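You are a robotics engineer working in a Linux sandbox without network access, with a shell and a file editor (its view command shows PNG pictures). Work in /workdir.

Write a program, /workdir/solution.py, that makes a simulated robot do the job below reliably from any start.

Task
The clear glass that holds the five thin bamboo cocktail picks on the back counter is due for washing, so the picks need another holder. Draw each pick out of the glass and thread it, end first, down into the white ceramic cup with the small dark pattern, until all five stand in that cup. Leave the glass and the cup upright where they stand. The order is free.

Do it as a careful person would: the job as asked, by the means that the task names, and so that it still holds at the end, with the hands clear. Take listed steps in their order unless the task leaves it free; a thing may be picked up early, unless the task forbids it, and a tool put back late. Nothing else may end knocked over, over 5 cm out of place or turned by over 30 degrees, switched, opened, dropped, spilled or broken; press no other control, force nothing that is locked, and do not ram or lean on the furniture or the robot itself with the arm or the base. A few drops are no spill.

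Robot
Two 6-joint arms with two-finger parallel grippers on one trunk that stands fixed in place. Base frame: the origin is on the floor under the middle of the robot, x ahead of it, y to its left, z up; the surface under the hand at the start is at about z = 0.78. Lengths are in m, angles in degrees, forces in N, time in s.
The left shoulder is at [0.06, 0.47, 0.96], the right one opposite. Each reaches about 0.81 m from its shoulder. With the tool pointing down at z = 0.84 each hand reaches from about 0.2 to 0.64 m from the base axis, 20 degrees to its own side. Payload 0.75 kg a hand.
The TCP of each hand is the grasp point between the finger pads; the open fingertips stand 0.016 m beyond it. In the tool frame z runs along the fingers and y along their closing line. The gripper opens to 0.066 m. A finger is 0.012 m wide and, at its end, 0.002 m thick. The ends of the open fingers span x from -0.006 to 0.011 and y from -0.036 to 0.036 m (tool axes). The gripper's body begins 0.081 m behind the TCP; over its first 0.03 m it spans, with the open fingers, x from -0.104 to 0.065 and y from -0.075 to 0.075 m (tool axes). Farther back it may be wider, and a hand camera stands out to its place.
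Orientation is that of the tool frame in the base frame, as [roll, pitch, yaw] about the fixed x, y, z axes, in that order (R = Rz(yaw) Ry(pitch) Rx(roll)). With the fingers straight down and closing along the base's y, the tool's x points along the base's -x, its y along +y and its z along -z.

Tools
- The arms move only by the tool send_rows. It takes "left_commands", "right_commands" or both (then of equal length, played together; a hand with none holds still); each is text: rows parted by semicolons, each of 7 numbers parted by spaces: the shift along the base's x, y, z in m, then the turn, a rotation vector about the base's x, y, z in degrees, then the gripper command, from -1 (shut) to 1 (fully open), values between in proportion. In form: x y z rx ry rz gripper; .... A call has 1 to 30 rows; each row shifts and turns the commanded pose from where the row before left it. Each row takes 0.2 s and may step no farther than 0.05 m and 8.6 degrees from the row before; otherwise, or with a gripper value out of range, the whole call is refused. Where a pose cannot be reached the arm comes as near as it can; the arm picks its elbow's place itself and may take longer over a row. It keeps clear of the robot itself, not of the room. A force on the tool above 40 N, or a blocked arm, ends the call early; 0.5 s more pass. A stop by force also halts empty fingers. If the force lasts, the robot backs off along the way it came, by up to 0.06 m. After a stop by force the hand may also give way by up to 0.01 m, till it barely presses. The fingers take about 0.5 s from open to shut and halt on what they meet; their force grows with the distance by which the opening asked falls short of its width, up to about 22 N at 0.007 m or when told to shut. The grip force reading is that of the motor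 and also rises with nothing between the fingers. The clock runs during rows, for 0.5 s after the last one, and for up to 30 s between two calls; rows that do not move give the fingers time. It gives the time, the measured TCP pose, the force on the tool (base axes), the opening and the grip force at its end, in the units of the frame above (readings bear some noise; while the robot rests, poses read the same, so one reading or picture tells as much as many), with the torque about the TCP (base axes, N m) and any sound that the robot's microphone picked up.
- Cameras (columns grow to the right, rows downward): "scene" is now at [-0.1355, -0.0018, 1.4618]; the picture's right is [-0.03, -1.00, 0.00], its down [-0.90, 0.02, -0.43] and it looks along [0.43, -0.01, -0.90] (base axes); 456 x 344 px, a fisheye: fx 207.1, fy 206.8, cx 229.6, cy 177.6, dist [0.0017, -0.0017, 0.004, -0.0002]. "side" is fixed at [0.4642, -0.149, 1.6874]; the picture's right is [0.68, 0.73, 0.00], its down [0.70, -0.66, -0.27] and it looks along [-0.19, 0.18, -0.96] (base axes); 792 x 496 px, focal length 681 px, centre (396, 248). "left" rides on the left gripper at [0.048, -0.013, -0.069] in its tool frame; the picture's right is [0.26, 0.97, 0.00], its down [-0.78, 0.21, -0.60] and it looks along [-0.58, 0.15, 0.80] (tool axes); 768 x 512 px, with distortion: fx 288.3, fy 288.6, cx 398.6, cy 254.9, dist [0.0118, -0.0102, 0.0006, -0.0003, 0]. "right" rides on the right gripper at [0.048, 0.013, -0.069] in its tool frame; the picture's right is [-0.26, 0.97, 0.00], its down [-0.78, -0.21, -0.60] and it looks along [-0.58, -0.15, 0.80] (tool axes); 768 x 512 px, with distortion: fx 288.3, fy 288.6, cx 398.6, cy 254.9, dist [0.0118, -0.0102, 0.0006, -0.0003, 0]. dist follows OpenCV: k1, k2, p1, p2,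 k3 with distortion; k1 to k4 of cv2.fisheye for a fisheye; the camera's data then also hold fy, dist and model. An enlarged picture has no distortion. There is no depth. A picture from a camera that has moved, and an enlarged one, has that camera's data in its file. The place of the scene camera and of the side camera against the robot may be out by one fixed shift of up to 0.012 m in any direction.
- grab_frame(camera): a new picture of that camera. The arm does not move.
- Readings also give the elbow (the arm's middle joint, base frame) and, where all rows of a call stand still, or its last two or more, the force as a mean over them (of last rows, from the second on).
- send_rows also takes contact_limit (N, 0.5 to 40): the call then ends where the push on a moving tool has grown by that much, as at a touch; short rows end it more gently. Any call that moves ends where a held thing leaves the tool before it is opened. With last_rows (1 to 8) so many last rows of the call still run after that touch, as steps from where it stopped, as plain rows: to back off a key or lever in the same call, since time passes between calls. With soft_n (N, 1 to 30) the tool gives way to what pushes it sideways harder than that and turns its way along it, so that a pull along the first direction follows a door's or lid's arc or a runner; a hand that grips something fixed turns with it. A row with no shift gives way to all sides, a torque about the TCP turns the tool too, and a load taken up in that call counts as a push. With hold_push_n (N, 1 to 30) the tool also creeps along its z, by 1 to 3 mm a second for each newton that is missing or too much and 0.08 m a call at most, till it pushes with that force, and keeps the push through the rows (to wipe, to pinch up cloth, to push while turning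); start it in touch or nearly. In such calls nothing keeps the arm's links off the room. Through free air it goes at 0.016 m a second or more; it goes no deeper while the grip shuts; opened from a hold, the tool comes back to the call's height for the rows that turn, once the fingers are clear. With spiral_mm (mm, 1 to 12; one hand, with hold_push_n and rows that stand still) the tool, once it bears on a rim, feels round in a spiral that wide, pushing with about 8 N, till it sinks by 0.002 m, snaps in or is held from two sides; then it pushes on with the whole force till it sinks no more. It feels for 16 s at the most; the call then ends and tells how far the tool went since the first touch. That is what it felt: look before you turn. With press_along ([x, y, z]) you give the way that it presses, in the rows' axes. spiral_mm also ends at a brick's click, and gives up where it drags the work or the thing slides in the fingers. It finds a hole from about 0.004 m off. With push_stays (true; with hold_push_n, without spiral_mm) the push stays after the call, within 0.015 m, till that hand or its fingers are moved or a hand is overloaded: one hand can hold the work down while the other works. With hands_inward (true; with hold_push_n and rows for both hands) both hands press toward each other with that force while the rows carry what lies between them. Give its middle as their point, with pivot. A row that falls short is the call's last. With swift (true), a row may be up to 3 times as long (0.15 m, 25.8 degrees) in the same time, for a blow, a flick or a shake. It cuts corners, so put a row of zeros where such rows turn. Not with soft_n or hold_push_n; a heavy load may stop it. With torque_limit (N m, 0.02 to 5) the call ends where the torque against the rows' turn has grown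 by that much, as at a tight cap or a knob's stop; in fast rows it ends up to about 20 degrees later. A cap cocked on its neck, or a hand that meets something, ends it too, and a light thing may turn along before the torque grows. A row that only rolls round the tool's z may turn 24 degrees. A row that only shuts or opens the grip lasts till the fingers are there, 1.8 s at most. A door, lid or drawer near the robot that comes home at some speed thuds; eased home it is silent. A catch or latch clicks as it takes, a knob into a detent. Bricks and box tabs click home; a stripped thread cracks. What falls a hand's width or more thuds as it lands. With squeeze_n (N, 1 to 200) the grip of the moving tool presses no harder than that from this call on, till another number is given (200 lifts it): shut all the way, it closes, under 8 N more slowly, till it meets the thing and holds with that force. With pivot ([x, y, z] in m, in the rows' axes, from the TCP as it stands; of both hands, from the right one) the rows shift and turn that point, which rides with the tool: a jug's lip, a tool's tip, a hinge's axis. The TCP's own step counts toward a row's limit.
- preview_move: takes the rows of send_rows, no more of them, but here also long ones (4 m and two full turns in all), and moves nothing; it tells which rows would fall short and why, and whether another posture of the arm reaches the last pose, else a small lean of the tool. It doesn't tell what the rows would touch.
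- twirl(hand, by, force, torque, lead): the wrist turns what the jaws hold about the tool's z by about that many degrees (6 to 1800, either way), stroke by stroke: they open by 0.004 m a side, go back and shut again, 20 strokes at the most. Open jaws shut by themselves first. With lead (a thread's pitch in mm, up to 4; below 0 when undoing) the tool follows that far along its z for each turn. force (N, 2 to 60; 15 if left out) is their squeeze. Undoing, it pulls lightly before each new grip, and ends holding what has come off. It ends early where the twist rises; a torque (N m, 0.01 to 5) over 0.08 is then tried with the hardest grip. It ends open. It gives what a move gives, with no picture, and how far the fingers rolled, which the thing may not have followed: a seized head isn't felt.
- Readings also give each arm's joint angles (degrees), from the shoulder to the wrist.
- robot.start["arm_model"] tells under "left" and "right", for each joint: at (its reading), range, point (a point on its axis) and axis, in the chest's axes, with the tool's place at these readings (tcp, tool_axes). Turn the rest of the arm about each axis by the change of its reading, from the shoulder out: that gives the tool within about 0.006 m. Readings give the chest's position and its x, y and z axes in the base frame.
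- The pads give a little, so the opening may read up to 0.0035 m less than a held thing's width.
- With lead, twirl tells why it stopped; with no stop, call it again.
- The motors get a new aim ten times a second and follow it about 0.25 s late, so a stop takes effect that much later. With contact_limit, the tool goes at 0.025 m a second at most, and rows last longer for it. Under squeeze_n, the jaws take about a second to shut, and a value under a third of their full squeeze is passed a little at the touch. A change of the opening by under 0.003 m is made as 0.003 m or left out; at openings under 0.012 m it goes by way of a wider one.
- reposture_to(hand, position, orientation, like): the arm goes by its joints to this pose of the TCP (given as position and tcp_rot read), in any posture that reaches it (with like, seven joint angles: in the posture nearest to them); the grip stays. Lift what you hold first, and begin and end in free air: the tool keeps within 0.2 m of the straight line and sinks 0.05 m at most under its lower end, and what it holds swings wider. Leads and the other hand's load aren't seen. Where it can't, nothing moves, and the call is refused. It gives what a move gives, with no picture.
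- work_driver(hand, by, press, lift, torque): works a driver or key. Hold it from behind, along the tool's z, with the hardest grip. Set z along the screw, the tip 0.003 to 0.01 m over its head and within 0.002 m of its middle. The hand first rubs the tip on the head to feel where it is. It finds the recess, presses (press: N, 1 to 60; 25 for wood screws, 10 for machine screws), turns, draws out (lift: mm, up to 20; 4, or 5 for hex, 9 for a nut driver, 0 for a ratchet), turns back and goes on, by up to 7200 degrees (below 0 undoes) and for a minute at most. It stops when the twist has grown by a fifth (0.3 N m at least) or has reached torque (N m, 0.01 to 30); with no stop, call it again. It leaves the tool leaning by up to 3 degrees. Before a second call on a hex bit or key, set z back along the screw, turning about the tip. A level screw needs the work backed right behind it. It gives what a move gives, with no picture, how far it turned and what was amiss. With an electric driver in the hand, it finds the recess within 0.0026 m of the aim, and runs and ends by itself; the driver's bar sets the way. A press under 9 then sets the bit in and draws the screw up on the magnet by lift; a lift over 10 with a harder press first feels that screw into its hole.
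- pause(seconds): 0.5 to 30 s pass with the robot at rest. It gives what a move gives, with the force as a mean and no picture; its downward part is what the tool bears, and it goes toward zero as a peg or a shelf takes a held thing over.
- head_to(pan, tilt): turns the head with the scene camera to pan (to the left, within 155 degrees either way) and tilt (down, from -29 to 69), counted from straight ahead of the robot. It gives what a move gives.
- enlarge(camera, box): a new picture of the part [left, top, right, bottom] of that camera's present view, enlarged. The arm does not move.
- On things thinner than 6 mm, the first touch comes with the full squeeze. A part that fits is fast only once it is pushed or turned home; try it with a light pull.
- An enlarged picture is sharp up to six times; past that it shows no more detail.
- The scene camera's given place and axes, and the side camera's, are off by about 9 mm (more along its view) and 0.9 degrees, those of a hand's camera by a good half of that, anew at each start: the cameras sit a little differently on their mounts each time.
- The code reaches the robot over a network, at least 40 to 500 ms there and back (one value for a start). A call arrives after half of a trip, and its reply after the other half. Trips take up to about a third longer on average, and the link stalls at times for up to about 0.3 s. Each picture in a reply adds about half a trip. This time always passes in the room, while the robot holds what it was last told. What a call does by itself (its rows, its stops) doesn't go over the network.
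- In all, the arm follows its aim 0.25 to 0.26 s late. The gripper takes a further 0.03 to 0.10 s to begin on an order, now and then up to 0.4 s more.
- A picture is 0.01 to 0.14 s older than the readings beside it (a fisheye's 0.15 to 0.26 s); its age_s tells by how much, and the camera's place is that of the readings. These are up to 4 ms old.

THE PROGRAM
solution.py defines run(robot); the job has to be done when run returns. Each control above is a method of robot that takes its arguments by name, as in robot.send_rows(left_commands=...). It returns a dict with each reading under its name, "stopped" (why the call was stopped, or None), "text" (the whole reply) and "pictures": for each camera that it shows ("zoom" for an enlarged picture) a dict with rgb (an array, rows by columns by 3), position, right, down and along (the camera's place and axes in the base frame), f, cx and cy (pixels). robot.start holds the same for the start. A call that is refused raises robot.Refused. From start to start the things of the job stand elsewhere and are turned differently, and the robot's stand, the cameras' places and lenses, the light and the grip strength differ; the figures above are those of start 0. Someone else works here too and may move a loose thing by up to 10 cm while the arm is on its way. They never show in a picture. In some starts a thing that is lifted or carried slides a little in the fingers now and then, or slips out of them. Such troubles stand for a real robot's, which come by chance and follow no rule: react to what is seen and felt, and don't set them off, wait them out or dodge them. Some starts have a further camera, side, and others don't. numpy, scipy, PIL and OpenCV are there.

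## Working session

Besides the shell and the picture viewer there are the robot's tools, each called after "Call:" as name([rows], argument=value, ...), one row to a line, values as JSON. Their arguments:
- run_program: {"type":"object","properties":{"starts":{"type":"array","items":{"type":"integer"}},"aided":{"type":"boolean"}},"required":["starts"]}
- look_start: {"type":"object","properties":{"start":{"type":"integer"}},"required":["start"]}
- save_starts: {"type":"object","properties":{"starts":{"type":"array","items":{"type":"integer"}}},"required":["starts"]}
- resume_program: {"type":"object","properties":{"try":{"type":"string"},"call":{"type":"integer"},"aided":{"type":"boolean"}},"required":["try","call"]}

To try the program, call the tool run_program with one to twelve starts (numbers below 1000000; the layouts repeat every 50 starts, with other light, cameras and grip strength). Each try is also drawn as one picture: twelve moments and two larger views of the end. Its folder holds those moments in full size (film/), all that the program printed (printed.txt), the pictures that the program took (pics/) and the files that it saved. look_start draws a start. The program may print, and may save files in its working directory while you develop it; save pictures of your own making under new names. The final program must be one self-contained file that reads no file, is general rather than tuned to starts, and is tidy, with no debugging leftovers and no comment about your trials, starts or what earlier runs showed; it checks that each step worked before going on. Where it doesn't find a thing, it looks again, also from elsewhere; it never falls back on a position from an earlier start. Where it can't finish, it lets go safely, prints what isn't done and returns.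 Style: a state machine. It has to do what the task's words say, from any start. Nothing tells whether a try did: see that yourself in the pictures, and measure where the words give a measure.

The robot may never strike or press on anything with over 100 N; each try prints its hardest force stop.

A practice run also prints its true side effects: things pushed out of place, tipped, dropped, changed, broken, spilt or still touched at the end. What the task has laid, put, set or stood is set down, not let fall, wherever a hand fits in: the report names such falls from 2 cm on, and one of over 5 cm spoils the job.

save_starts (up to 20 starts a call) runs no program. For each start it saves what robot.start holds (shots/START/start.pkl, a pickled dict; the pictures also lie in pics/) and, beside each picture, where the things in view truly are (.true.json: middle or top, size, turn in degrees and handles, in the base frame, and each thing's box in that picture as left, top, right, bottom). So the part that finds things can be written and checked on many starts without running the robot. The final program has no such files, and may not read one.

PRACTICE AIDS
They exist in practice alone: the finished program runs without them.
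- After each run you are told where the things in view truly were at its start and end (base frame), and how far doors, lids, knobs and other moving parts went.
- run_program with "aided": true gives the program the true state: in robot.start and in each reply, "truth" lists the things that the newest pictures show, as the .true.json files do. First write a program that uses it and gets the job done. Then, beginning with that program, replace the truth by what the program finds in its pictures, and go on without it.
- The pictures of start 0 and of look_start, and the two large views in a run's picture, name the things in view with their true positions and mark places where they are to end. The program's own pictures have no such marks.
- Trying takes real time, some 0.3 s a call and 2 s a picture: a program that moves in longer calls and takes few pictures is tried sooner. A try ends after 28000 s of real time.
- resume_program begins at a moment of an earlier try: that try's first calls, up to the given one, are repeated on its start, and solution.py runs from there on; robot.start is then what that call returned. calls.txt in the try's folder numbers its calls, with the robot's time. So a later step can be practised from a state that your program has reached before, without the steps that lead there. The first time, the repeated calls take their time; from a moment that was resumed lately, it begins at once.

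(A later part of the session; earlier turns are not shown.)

Call:
run_program(starts=[58,59,60,61,62,63,65,67,68,69,71,73])

```text
start 58: the program ran to its end; ended at 256 s after 147 calls; force stops 0; side effects: none; picture: runs/019_start58/film.png
truly, at the start (base frame, m): bamboo pick middle [0.399, -0.09, 0.858], turned 116.0 degrees; patterned cup middle [0.331, -0.013, 0.832], turned -14.0 degrees; bamboo pick middle [0.421, -0.09, 0.858], turned 65.0 degrees; bamboo pick middle [0.435, -0.107, 0.858], turned 13.0 degrees; bamboo pick middle [0.43, -0.129, 0.858], turned -38.0 degrees; bamboo pick middle [0.41, -0.139, 0.858], turned -90.0 degrees; garnish jar middle [0.41, -0.318, 0.842], turned 60.0 degrees; water glass middle [0.41, -0.113, 0.833], turned -90.0 degrees; syrup squeeze bottle middle [0.55, -0.382, 0.897], turned -90.0 degrees; garnish jar middle [0.42, -0.445, 0.837], turned 80.0 degrees; garnish jar middle [0.43, -0.524, 0.835], turned -90.0 degrees; chopping board middle [0.42, 0.32, 0.786], turned -89.0 degrees; garnish jar middle [0.61, -0.524, 0.88], turned 160.0 degrees
truly, at the end (base frame, m): bamboo pick middle [0.346, -0.034, 0.856], turned 119.0 degrees; patterned cup middle [0.331, -0.013, 0.832], turned -14.0 degrees; bamboo pick middle [0.345, 0.01, 0.856], turned 57.0 degrees; bamboo pick middle [0.307, 0.004, 0.856], turned 59.0 degrees; bamboo pick middle [0.359, -0.019, 0.856], turned 67.0 degrees; bamboo pick middle [0.316, -0.033, 0.855], turned -118.0 degrees; garnish jar middle [0.41, -0.318, 0.842], turned 60.0 degrees; garnish jar middle [0.42, -0.445, 0.837], turned 80.0 degrees; rolled towel middle [0.41, 0.4, 0.814], turned -76.0 degrees; syrup squeeze bottle middle [0.55, -0.382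, 0.897], turned -90.0 degrees; garnish jar middle [0.43, -0.524, 0.835], turned -90.0 degrees; chopping board middle [0.42, 0.32, 0.786], turned -89.0 degrees; water glass middle [0.41, -0.113, 0.833], turned -90.0 degrees; garnish jar middle [0.422, -0.616, 0.83], turned 120.0 degrees; garnish jar middle [0.61, -0.524, 0.88], turned 160.0 degrees; rocks glass middle [0.64, 0.385, 0.824], turned -90.0 degrees
All 5 picks stand in the cup.
t=256 calls 147 set rec * * * * * fin

start 59: the program ran to its end; ended at 322 s after 156 calls; force stops 0; side effects: none; picture: runs/019_start59/film.png
truly, at the start (base frame, m): bamboo pick middle [0.399, 0.01, 0.858], turned 116.0 degrees; patterned cup middle [0.389, 0.097, 0.832], turned -165.0 degrees; bamboo pick middle [0.421, 0.01, 0.858], turned 65.0 degrees; bamboo pick middle [0.435, -0.007, 0.858], turned 13.0 degrees; bamboo pick middle [0.43, -0.029, 0.858], turned -38.0 degrees; bamboo pick middle [0.41, -0.039, 0.858], turned -90.0 degrees; water glass middle [0.41, -0.013, 0.833], turned -90.0 degrees; garnish jar middle [0.41, -0.218, 0.842], turned 60.0 degrees; garnish jar middle [0.42, -0.345, 0.837], turned 80.0 degrees; chopping board middle [0.42, 0.42, 0.786], turned -89.0 degrees; syrup squeeze bottle middle [0.55, -0.282, 0.897], turned -90.0 degrees; rocks glass middle [0.64, 0.305, 0.824], turned -90.0 degrees; garnish jar middle [0.43, -0.424, 0.835], turned -90.0 degrees; rolled towel middle [0.41, 0.5, 0.814], turned -76.0 degrees
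truly, at the end (base frame, m): bamboo pick middle [0.407, 0.075, 0.857], turned 131.0 degrees; patterned cup middle [0.389, 0.097, 0.832], turned -165.0 degrees; bamboo pick middle [0.363, 0.085, 0.857], turned 59.0 degrees; bamboo pick middle [0.391, 0.121, 0.855], turned 42.0 degrees; bamboo pick middle [0.416, 0.098, 0.857], turned -29.0 degrees; bamboo pick middle [0.383, 0.123, 0.857], turned -49.0 degrees; garnish jar middle [0.42, -0.345, 0.837], turned 80.0 degrees; garnish jar middle [0.43, -0.424, 0.835], turned -90.0 degrees; garnish jar middle [0.41, -0.218, 0.842], turned 60.0 degrees; garnish jar middle [0.422, -0.516, 0.83], turned 120.0 degrees; rolled towel middle [0.41, 0.5, 0.814], turned -76.0 degrees; syrup squeeze bottle middle [0.55, -0.282, 0.897], turned -90.0 degrees; chopping board middle [0.42, 0.42, 0.786], turned -89.0 degrees; garnish jar middle [0.61, -0.424, 0.88], turned 160.0 degrees; garnish jar middle [0.41, -0.634, 0.822], turned 140.0 degrees; garnish jar middle [0.62, -0.547, 0.882], turned 180.0 degrees
All 5 picks stand in the cup.
t=322 calls 156 set rec * * * * * cho sur rec fin

start 60: the program ran to its end; ended at 301 s after 147 calls; force stops 0; side effects: none; picture: runs/019_start60/film.png
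truly, at the start (base frame, m): bamboo pick middle [0.399, 0.01, 0.858], turned 116.0 degrees; patterned cup middle [0.312, 0.038, 0.832], turned 87.0 degrees; bamboo pick middle [0.421, 0.01, 0.858], turned 65.0 degrees; bamboo pick middle [0.435, -0.007, 0.858], turned 13.0 degrees; bamboo pick middle [0.43, -0.029, 0.858], turned -38.0 degrees; bamboo pick middle [0.41, -0.039, 0.858], turned -90.0 degrees; water glass middle [0.41, -0.013, 0.833], turned -90.0 degrees; garnish jar middle [0.41, -0.218, 0.842], turned 60.0 degrees; garnish jar middle [0.42, -0.345, 0.837], turned 80.0 degrees; syrup squeeze bottle middle [0.55, -0.282, 0.897], turned -90.0 degrees; garnish jar middle [0.43, -0.424, 0.835], turned -90.0 degrees; chopping board middle [0.42, 0.42, 0.786], turned -89.0 degrees
truly, at the end (base frame, m): bamboo pick middle [0.3, 0.06, 0.856], turned 123.0 degrees; patterned cup middle [0.312, 0.038, 0.832], turned 87.0 degrees; bamboo pick middle [0.295, 0.017, 0.856], turned 60.0 degrees; bamboo pick middle [0.314, 0.01, 0.856], turned 32.0 degrees; bamboo pick middle [0.322, 0.064, 0.856], turned -24.0 degrees; bamboo pick middle [0.336, 0.026, 0.856], turned -116.0 degrees; garnish jar middle [0.42, -0.345, 0.837], turned 80.0 degrees; garnish jar middle [0.43, -0.424, 0.835], turned -90.0 degrees; garnish jar middle [0.41, -0.218, 0.842], turned 60.0 degrees; garnish jar middle [0.422, -0.516, 0.83], turned 120.0 degrees; rolled towel middle [0.41, 0.5, 0.814], turned -76.0 degrees; chopping board middle [0.42, 0.42, 0.786], turned -89.0 degrees; syrup squeeze bottle middle [0.55, -0.282, 0.897], turned -90.0 degrees; garnish jar middle [0.61, -0.424, 0.88], turned 160.0 degrees; garnish jar middle [0.41, -0.634, 0.822], turned 140.0 degrees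; rocks glass middle [0.64, 0.395, 0.824], turned -90.0 degrees
All 5 picks stand in the cup.
t=300 calls 147 set rec * * * * * fin

start 61: the program ran to its end; ended at 281 s after 160 calls; force stops 0; side effects: none; picture: runs/019_start61/film.png
truly, at the start (base frame, m): bamboo pick middle [0.349, -0.04, 0.858], turned 116.0 degrees; patterned cup middle [0.375, 0.045, 0.832], turned 43.0 degrees; bamboo pick middle [0.371, -0.04, 0.858], turned 65.0 degrees; bamboo pick middle [0.385, -0.057, 0.858], turned 13.0 degrees; bamboo pick middle [0.38, -0.079, 0.858], turned -38.0 degrees; bamboo pick middle [0.36, -0.089, 0.858], turned -90.0 degrees; garnish jar middle [0.36, -0.268, 0.842], turned 60.0 degrees; water glass middle [0.36, -0.063, 0.833], turned -90.0 degrees; syrup squeeze bottle middle [0.5, -0.332, 0.897], turned -90.0 degrees; garnish jar middle [0.37, -0.395, 0.837], turned 80.0 degrees; garnish jar middle [0.38, -0.474, 0.835], turned -90.0 degrees; chopping board middle [0.37, 0.37, 0.786], turned -89.0 degrees; rocks glass middle [0.59, 0.255, 0.824], turned -90.0 degrees; garnish jar middle [0.56, -0.474, 0.88], turned 160.0 degrees; herb liqueur bottle middle [0.7, -0.161, 0.888], turned -103.0 degrees
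truly, at the end (base frame, m): bamboo pick middle [0.392, 0.024, 0.857], turned 127.0 degrees; patterned cup middle [0.375, 0.045, 0.832], turned 43.0 degrees; bamboo pick middle [0.363, 0.022, 0.856], turned 57.0 degrees; bamboo pick middle [0.357, 0.068, 0.856], turned 57.0 degrees; bamboo pick middle [0.37, 0.018, 0.856], turned -107.0 degrees; bamboo pick middle [0.355, 0.032, 0.854], turned -128.0 degrees; garnish jar middle [0.37, -0.395, 0.837], turned 80.0 degrees; garnish jar middle [0.36, -0.268, 0.842], turned 60.0 degrees; garnish jar middle [0.38, -0.474, 0.835], turned -90.0 degrees; syrup squeeze bottle middle [0.5, -0.332, 0.897], turned -90.0 degrees; rolled towel middle [0.36, 0.45, 0.814], turned -76.0 degrees; chopping board middle [0.37, 0.37, 0.786], turned -89.0 degrees; garnish jar middle [0.372, -0.566, 0.83], turned 120.0 degrees; garnish jar middle [0.56, -0.474, 0.88], turned 160.0 degrees; rocks glass middle [0.59, 0.345, 0.824], turned -90.0 degrees; rocks glass middle [0.59, 0.435, 0.824], turned -90.0 degrees
All 5 picks stand in the cup.
t=281 calls 160 set rec * * * * * cho sur rec fin

start 62: the program ran to its end; ended at 270 s after 147 calls; force stops 0; side effects: none; picture: runs/019_start62/film.png
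truly, at the start (base frame, m): bamboo pick middle [0.399, -0.09, 0.858], turned 116.0 degrees; patterned cup middle [0.456, -0.008, 0.832], turned 98.0 degrees; bamboo pick middle [0.421, -0.09, 0.858], turned 65.0 degrees; bamboo pick middle [0.435, -0.107, 0.858], turned 13.0 degrees; bamboo pick middle [0.43, -0.129, 0.858], turned -38.0 degrees; bamboo pick middle [0.41, -0.139, 0.858], turned -90.0 degrees; garnish jar middle [0.41, -0.318, 0.842], turned 60.0 degrees; water glass middle [0.41, -0.113, 0.833], turned -90.0 degrees; syrup squeeze bottle middle [0.55, -0.382, 0.897], turned -90.0 degrees; garnish jar middle [0.42, -0.445, 0.837], turned 80.0 degrees; garnish jar middle [0.43, -0.524, 0.835], turned -90.0 degrees; chopping board middle [0.42, 0.32, 0.786], turned -89.0 degrees; garnish jar middle [0.61, -0.524, 0.88], turned 160.0 degrees; rolled towel middle [0.41, 0.4, 0.814], turned -76.0 degrees; herb liqueur bottle middle [0.75, -0.211, 0.888], turned -103.0 degrees
truly, at the end (base frame, m): bamboo pick middle [0.437, 0.012, 0.856], turned 128.0 degrees; patterned cup middle [0.456, -0.008, 0.832], turned 98.0 degrees; bamboo pick middle [0.441, -0.03, 0.856], turned 50.0 degrees; bamboo pick middle [0.461, -0.037, 0.856], turned 19.0 degrees; bamboo pick middle [0.429, -0.01, 0.857], turned -110.0 degrees; bamboo pick middle [0.479, -0.024, 0.856], turned -132.0 degrees; garnish jar middle [0.41, -0.318, 0.842], turned 60.0 degrees; garnish jar middle [0.42, -0.445, 0.837], turned 80.0 degrees; rolled towel middle [0.41, 0.4, 0.814], turned -76.0 degrees; syrup squeeze bottle middle [0.55, -0.382, 0.897], turned -90.0 degrees; chopping board middle [0.42, 0.32, 0.786], turned -89.0 degrees; garnish jar middle [0.43, -0.524, 0.835],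 turned -90.0 degrees; water glass middle [0.41, -0.113, 0.833], turned -91.0 degrees; garnish jar middle [0.422, -0.616, 0.83], turned 120.0 degrees; garnish jar middle [0.61, -0.524, 0.88], turned 160.0 degrees; rocks glass middle [0.64, 0.385, 0.824], turned -90.0 degrees
All 5 picks stand in the cup.
t=269 calls 147 set rec * * * * * fin

start 63: the program ran to its end; ended at 342 s after 156 calls; force stops 0; side effects: none; picture: runs/019_start63/film.png
truly, at the start (base frame, m): bamboo pick middle [0.399, -0.04, 0.858], turned 116.0 degrees; patterned cup middle [0.385, 0.04, 0.832], turned -97.0 degrees; bamboo pick middle [0.421, -0.04, 0.858], turned 65.0 degrees; bamboo pick middle [0.435, -0.057, 0.858], turned 13.0 degrees; bamboo pick middle [0.43, -0.079, 0.858], turned -38.0 degrees; bamboo pick middle [0.41, -0.089, 0.858], turned -90.0 degrees; water glass middle [0.41, -0.063, 0.833], turned -90.0 degrees; garnish jar middle [0.41, -0.268, 0.842], turned 60.0 degrees; garnish jar middle [0.42, -0.395, 0.837], turned 80.0 degrees; syrup squeeze bottle middle [0.55, -0.332, 0.897], turned -90.0 degrees; chopping board middle [0.42, 0.37, 0.786], turned -89.0 degrees
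truly, at the end (base frame, m): bamboo pick middle [0.4, 0.017, 0.857], turned 128.0 degrees; patterned cup middle [0.385, 0.04, 0.832], turned -97.0 degrees; bamboo pick middle [0.365, 0.022, 0.856], turned 58.0 degrees; bamboo pick middle [0.361, 0.057, 0.856], turned 55.0 degrees; bamboo pick middle [0.374, 0.015, 0.856], turned -83.0 degrees; bamboo pick middle [0.358, 0.045, 0.857], turned -124.0 degrees; garnish jar middle [0.42, -0.395, 0.837], turned 80.0 degrees; garnish jar middle [0.41, -0.268, 0.842], turned 60.0 degrees; garnish jar middle [0.43, -0.474, 0.835], turned -90.0 degrees; rolled towel middle [0.41, 0.45, 0.814], turned -76.0 degrees; chopping board middle [0.42, 0.37, 0.786], turned -89.0 degrees; syrup squeeze bottle middle [0.55, -0.332, 0.897], turned -90.0 degrees; garnish jar middle [0.422, -0.566, 0.83], turned 120.0 degrees; garnish jar middle [0.61, -0.474, 0.88], turned 160.0 degrees; water glass middle [0.41, -0.063, 0.833], turned -90.0 degrees; rocks glass middle [0.64, 0.345, 0.824], turned -90.0 degrees
All 5 picks stand in the cup.
t=341 calls 156 set rec * * * * * cho sur rec fin

start 65: the program ran to its end; ended at 278 s after 147 calls; force stops 0; side effects: none; picture: runs/019_start65/film.png
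truly, at the start (base frame, m): bamboo pick middle [0.349, -0.09, 0.858], turned 116.0 degrees; patterned cup middle [0.266, -0.089, 0.832], turned -82.0 degrees; bamboo pick middle [0.371, -0.09, 0.858], turned 65.0 degrees; bamboo pick middle [0.385, -0.107, 0.858], turned 13.0 degrees; bamboo pick middle [0.38, -0.129, 0.858], turned -38.0 degrees; bamboo pick middle [0.36, -0.139, 0.858], turned -90.0 degrees; water glass middle [0.36, -0.113, 0.833], turned -90.0 degrees; garnish jar middle [0.36, -0.318, 0.842], turned 60.0 degrees; syrup squeeze bottle middle [0.5, -0.382, 0.897], turned -90.0 degrees; garnish jar middle [0.37, -0.445, 0.837], turned 80.0 degrees; garnish jar middle [0.38, -0.524, 0.835], turned -90.0 degrees; rocks glass middle [0.59, 0.205, 0.824], turned -90.0 degrees; chopping board middle [0.37, 0.32, 0.786], turned -89.0 degrees; garnish jar middle [0.56, -0.524, 0.88], turned 160.0 degrees
truly, at the end (base frame, m): bamboo pick middle [0.261, -0.071, 0.853], turned 120.0 degrees; patterned cup middle [0.266, -0.089, 0.832], turned -82.0 degrees; bamboo pick middle [0.245, -0.105, 0.856], turned 60.0 degrees; bamboo pick middle [0.293, -0.08, 0.857], turned 60.0 degrees; bamboo pick middle [0.282, -0.111, 0.856], turned 59.0 degrees; bamboo pick middle [0.243, -0.073, 0.856], turned -118.0 degrees; garnish jar middle [0.36, -0.318, 0.842], turned 60.0 degrees; garnish jar middle [0.37, -0.445, 0.837], turned 80.0 degrees; rolled towel middle [0.36, 0.4, 0.814], turned -76.0 degrees; syrup squeeze bottle middle [0.5, -0.382, 0.897], turned -90.0 degrees; chopping board middle [0.37, 0.32, 0.786], turned -89.0 degrees; garnish jar middle [0.38, -0.524, 0.835], turned -90.0 degrees; water glass middle [0.36, -0.113, 0.833], turned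 -90.0 degrees; garnish jar middle [0.56, -0.524, 0.88], turned 160.0 degrees; garnish jar middle [0.372, -0.616, 0.83], turned 120.0 degrees; rocks glass middle [0.59, 0.385, 0.824], turned -90.0 degrees
All 5 picks stand in the cup.
t=277 calls 147 set rec * * * * * fin

start 67: the program ran to its end; ended at 311 s after 147 calls; force stops 0; side effects: none; picture: runs/019_start67/film.png
truly, at the start (base frame, m): bamboo pick middle [0.399, -0.04, 0.858], turned 116.0 degrees; patterned cup middle [0.501, 0.039, 0.832], turned -87.0 degrees; bamboo pick middle [0.421, -0.04, 0.858], turned 65.0 degrees; bamboo pick middle [0.435, -0.057, 0.858], turned 13.0 degrees; bamboo pick middle [0.43, -0.079, 0.858], turned -38.0 degrees; bamboo pick middle [0.41, -0.089, 0.858], turned -90.0 degrees; garnish jar middle [0.41, -0.268, 0.842], turned 60.0 degrees; garnish jar middle [0.42, -0.395, 0.837], turned 80.0 degrees; syrup squeeze bottle middle [0.55, -0.332, 0.897], turned -90.0 degrees; water glass middle [0.41, -0.063, 0.833], turned -90.0 degrees; garnish jar middle [0.43, -0.474, 0.835], turned -90.0 degrees; garnish jar middle [0.61, -0.474, 0.88], turned 160.0 degrees; garnish jar middle [0.422, -0.566, 0.83], turned 120.0 degrees; chopping board middle [0.42, 0.37, 0.786], turned -89.0 degrees
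truly, at the end (base frame, m): bamboo pick middle [0.478, 0.028, 0.855], turned 134.0 degrees; patterned cup middle [0.501, 0.039, 0.832], turned -86.0 degrees; bamboo pick middle [0.48, 0.052, 0.854], turned 60.0 degrees; bamboo pick middle [0.526, 0.039, 0.856], turned -44.0 degrees; bamboo pick middle [0.487, 0.053, 0.854], turned -11.0 degrees; bamboo pick middle [0.495, 0.012, 0.857], turned -44.0 degrees; garnish jar middle [0.42, -0.395, 0.837], turned 80.0 degrees; garnish jar middle [0.41, -0.268, 0.842], turned 60.0 degrees; garnish jar middle [0.43, -0.474, 0.835], turned -90.0 degrees; rolled towel middle [0.41, 0.45, 0.814], turned -76.0 degrees; chopping board middle [0.42, 0.37, 0.786], turned -89.0 degrees; syrup squeeze bottle middle [0.55, -0.332, 0.897], turned -90.0 degrees; garnish jar middle [0.422, -0.566, 0.83], turned 120.0 degrees; garnish jar middle [0.61, -0.474, 0.88], turned 160.0 degrees; water glass middle [0.409, -0.062, 0.833], turned -90.0 degrees; rocks glass middle [0.64, 0.345, 0.824], turned -90.0 degrees
All 5 picks stand in the cup.
t=310 calls 147 set rec * * * * * fin

start 68: the program ran to its end; ended at 269 s after 147 calls; force stops 0; side effects: none; picture: runs/019_start68/film.png
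truly, at the start (base frame, m): bamboo pick middle [0.399, -0.09, 0.858], turned 116.0 degrees; patterned cup middle [0.329, -0.006, 0.832], turned 4.0 degrees; bamboo pick middle [0.421, -0.09, 0.858], turned 65.0 degrees; bamboo pick middle [0.435, -0.107, 0.858], turned 13.0 degrees; bamboo pick middle [0.43, -0.129, 0.858], turned -38.0 degrees; bamboo pick middle [0.41, -0.139, 0.858], turned -90.0 degrees; garnish jar middle [0.41, -0.318, 0.842], turned 60.0 degrees; water glass middle [0.41, -0.113, 0.833], turned -90.0 degrees; syrup squeeze bottle middle [0.55, -0.382, 0.897], turned -90.0 degrees; garnish jar middle [0.42, -0.445, 0.837], turned 80.0 degrees; garnish jar middle [0.43, -0.524, 0.835], turned -90.0 degrees; chopping board middle [0.42, 0.32, 0.786], turned -89.0 degrees; garnish jar middle [0.61, -0.524, 0.88], turned 160.0 degrees; herb liqueur bottle middle [0.75, -0.211, 0.888], turned -103.0 degrees
truly, at the end (base frame, m): bamboo pick middle [0.339, -0.031, 0.856], turned 125.0 degrees; patterned cup middle [0.329, -0.006, 0.832], turned 4.0 degrees; bamboo pick middle [0.342, 0.018, 0.857], turned 58.0 degrees; bamboo pick middle [0.354, -0.018, 0.855], turned 59.0 degrees; bamboo pick middle [0.31, 0.016, 0.856], turned -123.0 degrees; bamboo pick middle [0.305, -0.015, 0.856], turned -116.0 degrees; garnish jar middle [0.41, -0.318, 0.842], turned 60.0 degrees; garnish jar middle [0.42, -0.445, 0.837], turned 80.0 degrees; rolled towel middle [0.41, 0.4, 0.814], turned -76.0 degrees; garnish jar middle [0.43, -0.524, 0.835], turned -90.0 degrees; syrup squeeze bottle middle [0.55, -0.382, 0.897], turned -90.0 degrees; chopping board middle [0.42, 0.32, 0.786], turned -89.0 degrees; water glass middle [0.41, -0.113, 0.833],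 turned -90.0 degrees; garnish jar middle [0.422, -0.616, 0.83], turned 120.0 degrees; garnish jar middle [0.61, -0.524, 0.88], turned 160.0 degrees; rocks glass middle [0.64, 0.385, 0.824], turned -90.0 degrees
All 5 picks stand in the cup.
t=269 calls 147 set rec * * * * * fin

start 69: the program ran to its end; ended at 321 s after 147 calls; force stops 0; side effects: none; picture: runs/019_start69/film.png
truly, at the start (base frame, m): bamboo pick middle [0.449, -0.09, 0.858], turned 116.0 degrees; patterned cup middle [0.503, -0.007, 0.832], turned 79.0 degrees; bamboo pick middle [0.471, -0.09, 0.858], turned 65.0 degrees; bamboo pick middle [0.485, -0.107, 0.858], turned 13.0 degrees; bamboo pick middle [0.48, -0.129, 0.858], turned -38.0 degrees; bamboo pick middle [0.46, -0.139, 0.858], turned -90.0 degrees; water glass middle [0.46, -0.113, 0.833], turned -90.0 degrees; garnish jar middle [0.46, -0.318, 0.842], turned 60.0 degrees; garnish jar middle [0.47, -0.445, 0.837], turned 80.0 degrees
truly, at the end (base frame, m): bamboo pick middle [0.484, -0.029, 0.856], turned 134.0 degrees; patterned cup middle [0.503, -0.007, 0.832], turned 79.0 degrees; bamboo pick middle [0.516, -0.031, 0.855], turned 42.0 degrees; bamboo pick middle [0.501, -0.032, 0.854], turned 7.0 degrees; bamboo pick middle [0.483, -0.011, 0.852], turned -65.0 degrees; bamboo pick middle [0.479, 0.009, 0.856], turned -133.0 degrees; garnish jar middle [0.46, -0.318, 0.842], turned 60.0 degrees; garnish jar middle [0.47, -0.445, 0.837], turned 80.0 degrees; rolled towel middle [0.46, 0.4, 0.814], turned -76.0 degrees; chopping board middle [0.47, 0.32, 0.786], turned -89.0 degrees; garnish jar middle [0.48, -0.524, 0.835], turned -90.0 degrees; syrup squeeze bottle middle [0.6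, -0.382, 0.897], turned -90.0 degrees; water glass middle [0.46, -0.113, 0.833], turned -90.0 degrees; garnish jar middle [0.472, -0.616, 0.83], turned 120.0 degrees; garnish jar middle [0.66, -0.524, 0.88], turned 160.0 degrees
All 5 picks stand in the cup.
t=320 calls 147 set rec * * * * * fin

start 71: the program ran to its end; ended at 265 s after 147 calls; force stops 0; side effects: none; picture: runs/019_start71/film.png
truly, at the start (base frame, m): bamboo pick middle [0.449, -0.09, 0.858], turned 116.0 degrees; patterned cup middle [0.523, -0.011, 0.832], turned 8.0 degrees; bamboo pick middle [0.471, -0.09, 0.858], turned 65.0 degrees; bamboo pick middle [0.485, -0.107, 0.858], turned 13.0 degrees; bamboo pick middle [0.48, -0.129, 0.858], turned -38.0 degrees; bamboo pick middle [0.46, -0.139, 0.858], turned -90.0 degrees; garnish jar middle [0.46, -0.318, 0.842], turned 60.0 degrees; water glass middle [0.46, -0.113, 0.833], turned -90.0 degrees; garnish jar middle [0.47, -0.445, 0.837], turned 80.0 degrees; syrup squeeze bottle middle [0.6, -0.382, 0.897], turned -90.0 degrees; garnish jar middle [0.48, -0.524, 0.835], turned -90.0 degrees; chopping board middle [0.47, 0.32, 0.786], turned -89.0 degrees
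truly, at the end (base frame, m): bamboo pick middle [0.504, 0.008, 0.857], turned 134.0 degrees; patterned cup middle [0.523, -0.011, 0.832], turned 8.0 degrees; bamboo pick middle [0.529, -0.038, 0.856], turned 8.0 degrees; bamboo pick middle [0.552, -0.007, 0.857], turned 44.0 degrees; bamboo pick middle [0.538, -0.033, 0.856], turned -35.0 degrees; bamboo pick middle [0.506, -0.027, 0.855], turned -148.0 degrees; garnish jar middle [0.46, -0.318, 0.842], turned 60.0 degrees; garnish jar middle [0.47, -0.445, 0.837], turned 80.0 degrees; rolled towel middle [0.46, 0.4, 0.814], turned -76.0 degrees; chopping board middle [0.47, 0.32, 0.786], turned -89.0 degrees; garnish jar middle [0.48, -0.524, 0.835], turned -90.0 degrees; syrup squeeze bottle middle [0.6, -0.382, 0.897], turned -90.0 degrees; water glass middle [0.461, -0.113, 0.833], turned -90.0 degrees; garnish jar middle [0.472, -0.616, 0.83], turned 120.0 degrees
All 5 picks stand in the cup.
t=265 calls 147 set rec * * * * * fin

start 73: the program ran to its end; ended at 253 s after 147 calls; force stops 0; side effects: none; picture: runs/019_start73/film.png
truly, at the start (base frame, m): bamboo pick middle [0.449, 0.01, 0.858], turned 116.0 degrees; patterned cup middle [0.5, 0.088, 0.832], turned -92.0 degrees; bamboo pick middle [0.471, 0.01, 0.858], turned 65.0 degrees; bamboo pick middle [0.485, -0.007, 0.858], turned 13.0 degrees; bamboo pick middle [0.48, -0.029, 0.858], turned -38.0 degrees; bamboo pick middle [0.46, -0.039, 0.858], turned -90.0 degrees; water glass middle [0.46, -0.013, 0.833], turned -90.0 degrees; garnish jar middle [0.46, -0.218, 0.842], turned 60.0 degrees; garnish jar middle [0.47, -0.345, 0.837], turned 80.0 degrees; syrup squeeze bottle middle [0.6, -0.282, 0.897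], turned -90.0 degrees
truly, at the end (base frame, m): bamboo pick middle [0.48, 0.105, 0.856], turned 142.0 degrees; patterned cup middle [0.5, 0.088, 0.832], turned -91.0 degrees; bamboo pick middle [0.498, 0.061, 0.856], turned 56.0 degrees; bamboo pick middle [0.5, 0.116, 0.857], turned -63.0 degrees; bamboo pick middle [0.525, 0.077, 0.856], turned -23.0 degrees; bamboo pick middle [0.526, 0.093, 0.856], turned -44.0 degrees; garnish jar middle [0.47, -0.345, 0.837], turned 80.0 degrees; garnish jar middle [0.48, -0.424, 0.835], turned -90.0 degrees; garnish jar middle [0.46, -0.218, 0.842], turned 60.0 degrees; garnish jar middle [0.472, -0.516, 0.83], turned 120.0 degrees; rolled towel middle [0.46, 0.5, 0.814], turned -76.0 degrees; chopping board middle [0.47, 0.42, 0.786], turned -89.0 degrees; syrup squeeze bottle middle [0.6, -0.282, 0.897], turned -90.0 degrees; garnish jar middle [0.66, -0.424, 0.88], turned 160.0 degrees; garnish jar middle [0.46, -0.634, 0.822], turned 140.0 degrees; rocks glass middle [0.69, 0.395, 0.824], turned -90.0 degrees
All 5 picks stand in the cup.
t=253 calls 147 set rec * * * * * fin
```

```bash
cd /workdir && cat build.sh && python3 dig.py 019 | head -120
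```

```text
#!/bin/bash
cd /workdir; cat src/[a-e]_*.py > clean.py
if [ "$1" = final ]; then cp clean.py solution.py; else cat clean.py src/z_dev.py $1 > solution.py; fi
python3 -c "import ast;ast.parse(open('/workdir/solution.py').read())" && wc -l clean.py
019_start58 unloc 0/40 innov<8.5 looks 11 bad 0 held 2,3,5,6,9 relz 2,4,3,5,4 r<18 n=555555
019_start59 unloc 0/43 innov<2.3 looks 10 bad 0 held 2,13,6,3,0 relz 4,8,6,5,7 r<17 n=5555445
019_start60 unloc 0/40 innov<3.4 looks 11 bad 0 held 3,7,1,0,3 relz 9,8,-3,4,5 r<19 n=555555
019_start61 unloc 0/45 innov<2.4 looks 12 bad 0 held 0,12,2,3,4 relz 6,5,4,5,4 r<17 n=5555545
019_start62 unloc 0/40 innov<2.5 looks 11 bad 0 held 2,11,2,3,5 relz 3,3,4,3,7 r<17 n=555555
019_start63 unloc 0/43 innov<2.6 looks 10 bad 0 held 2,7,2,2,5 relz 5,7,1,8,7 r<19 n=5555545
019_start65 unloc 0/40 innov<2.9 looks 11 bad 0 held 4,6,6,5,4 relz 9,3,4,5,6 r<17 n=555555
019_start67 unloc 0/40 innov<3.6 looks 11 bad 0 held 2,3,3,3,2 relz 3,6,8,4,6 r<21 n=555555
019_start68 unloc 0/40 innov<6.7 looks 11 bad 0 held 3,9,1,3,6 relz 6,2,6,2,4 r<15 n=555555
019_start69 unloc 0/40 innov<3.6 looks 11 bad 0 held 1,5,1,1,6 relz 8,4,5,-1,4 r<18 n=555555
019_start71 unloc 0/40 innov<2.6 looks 11 bad 0 held 3,0,2,3,3 relz 8,5,6,8,6 r<17 n=555545
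019_start73 unloc 1/40 innov<1.5 looks 11 bad 0 held 0,3,1,2,0 relz 7,5,6,5,8 r<17 n=555555
```

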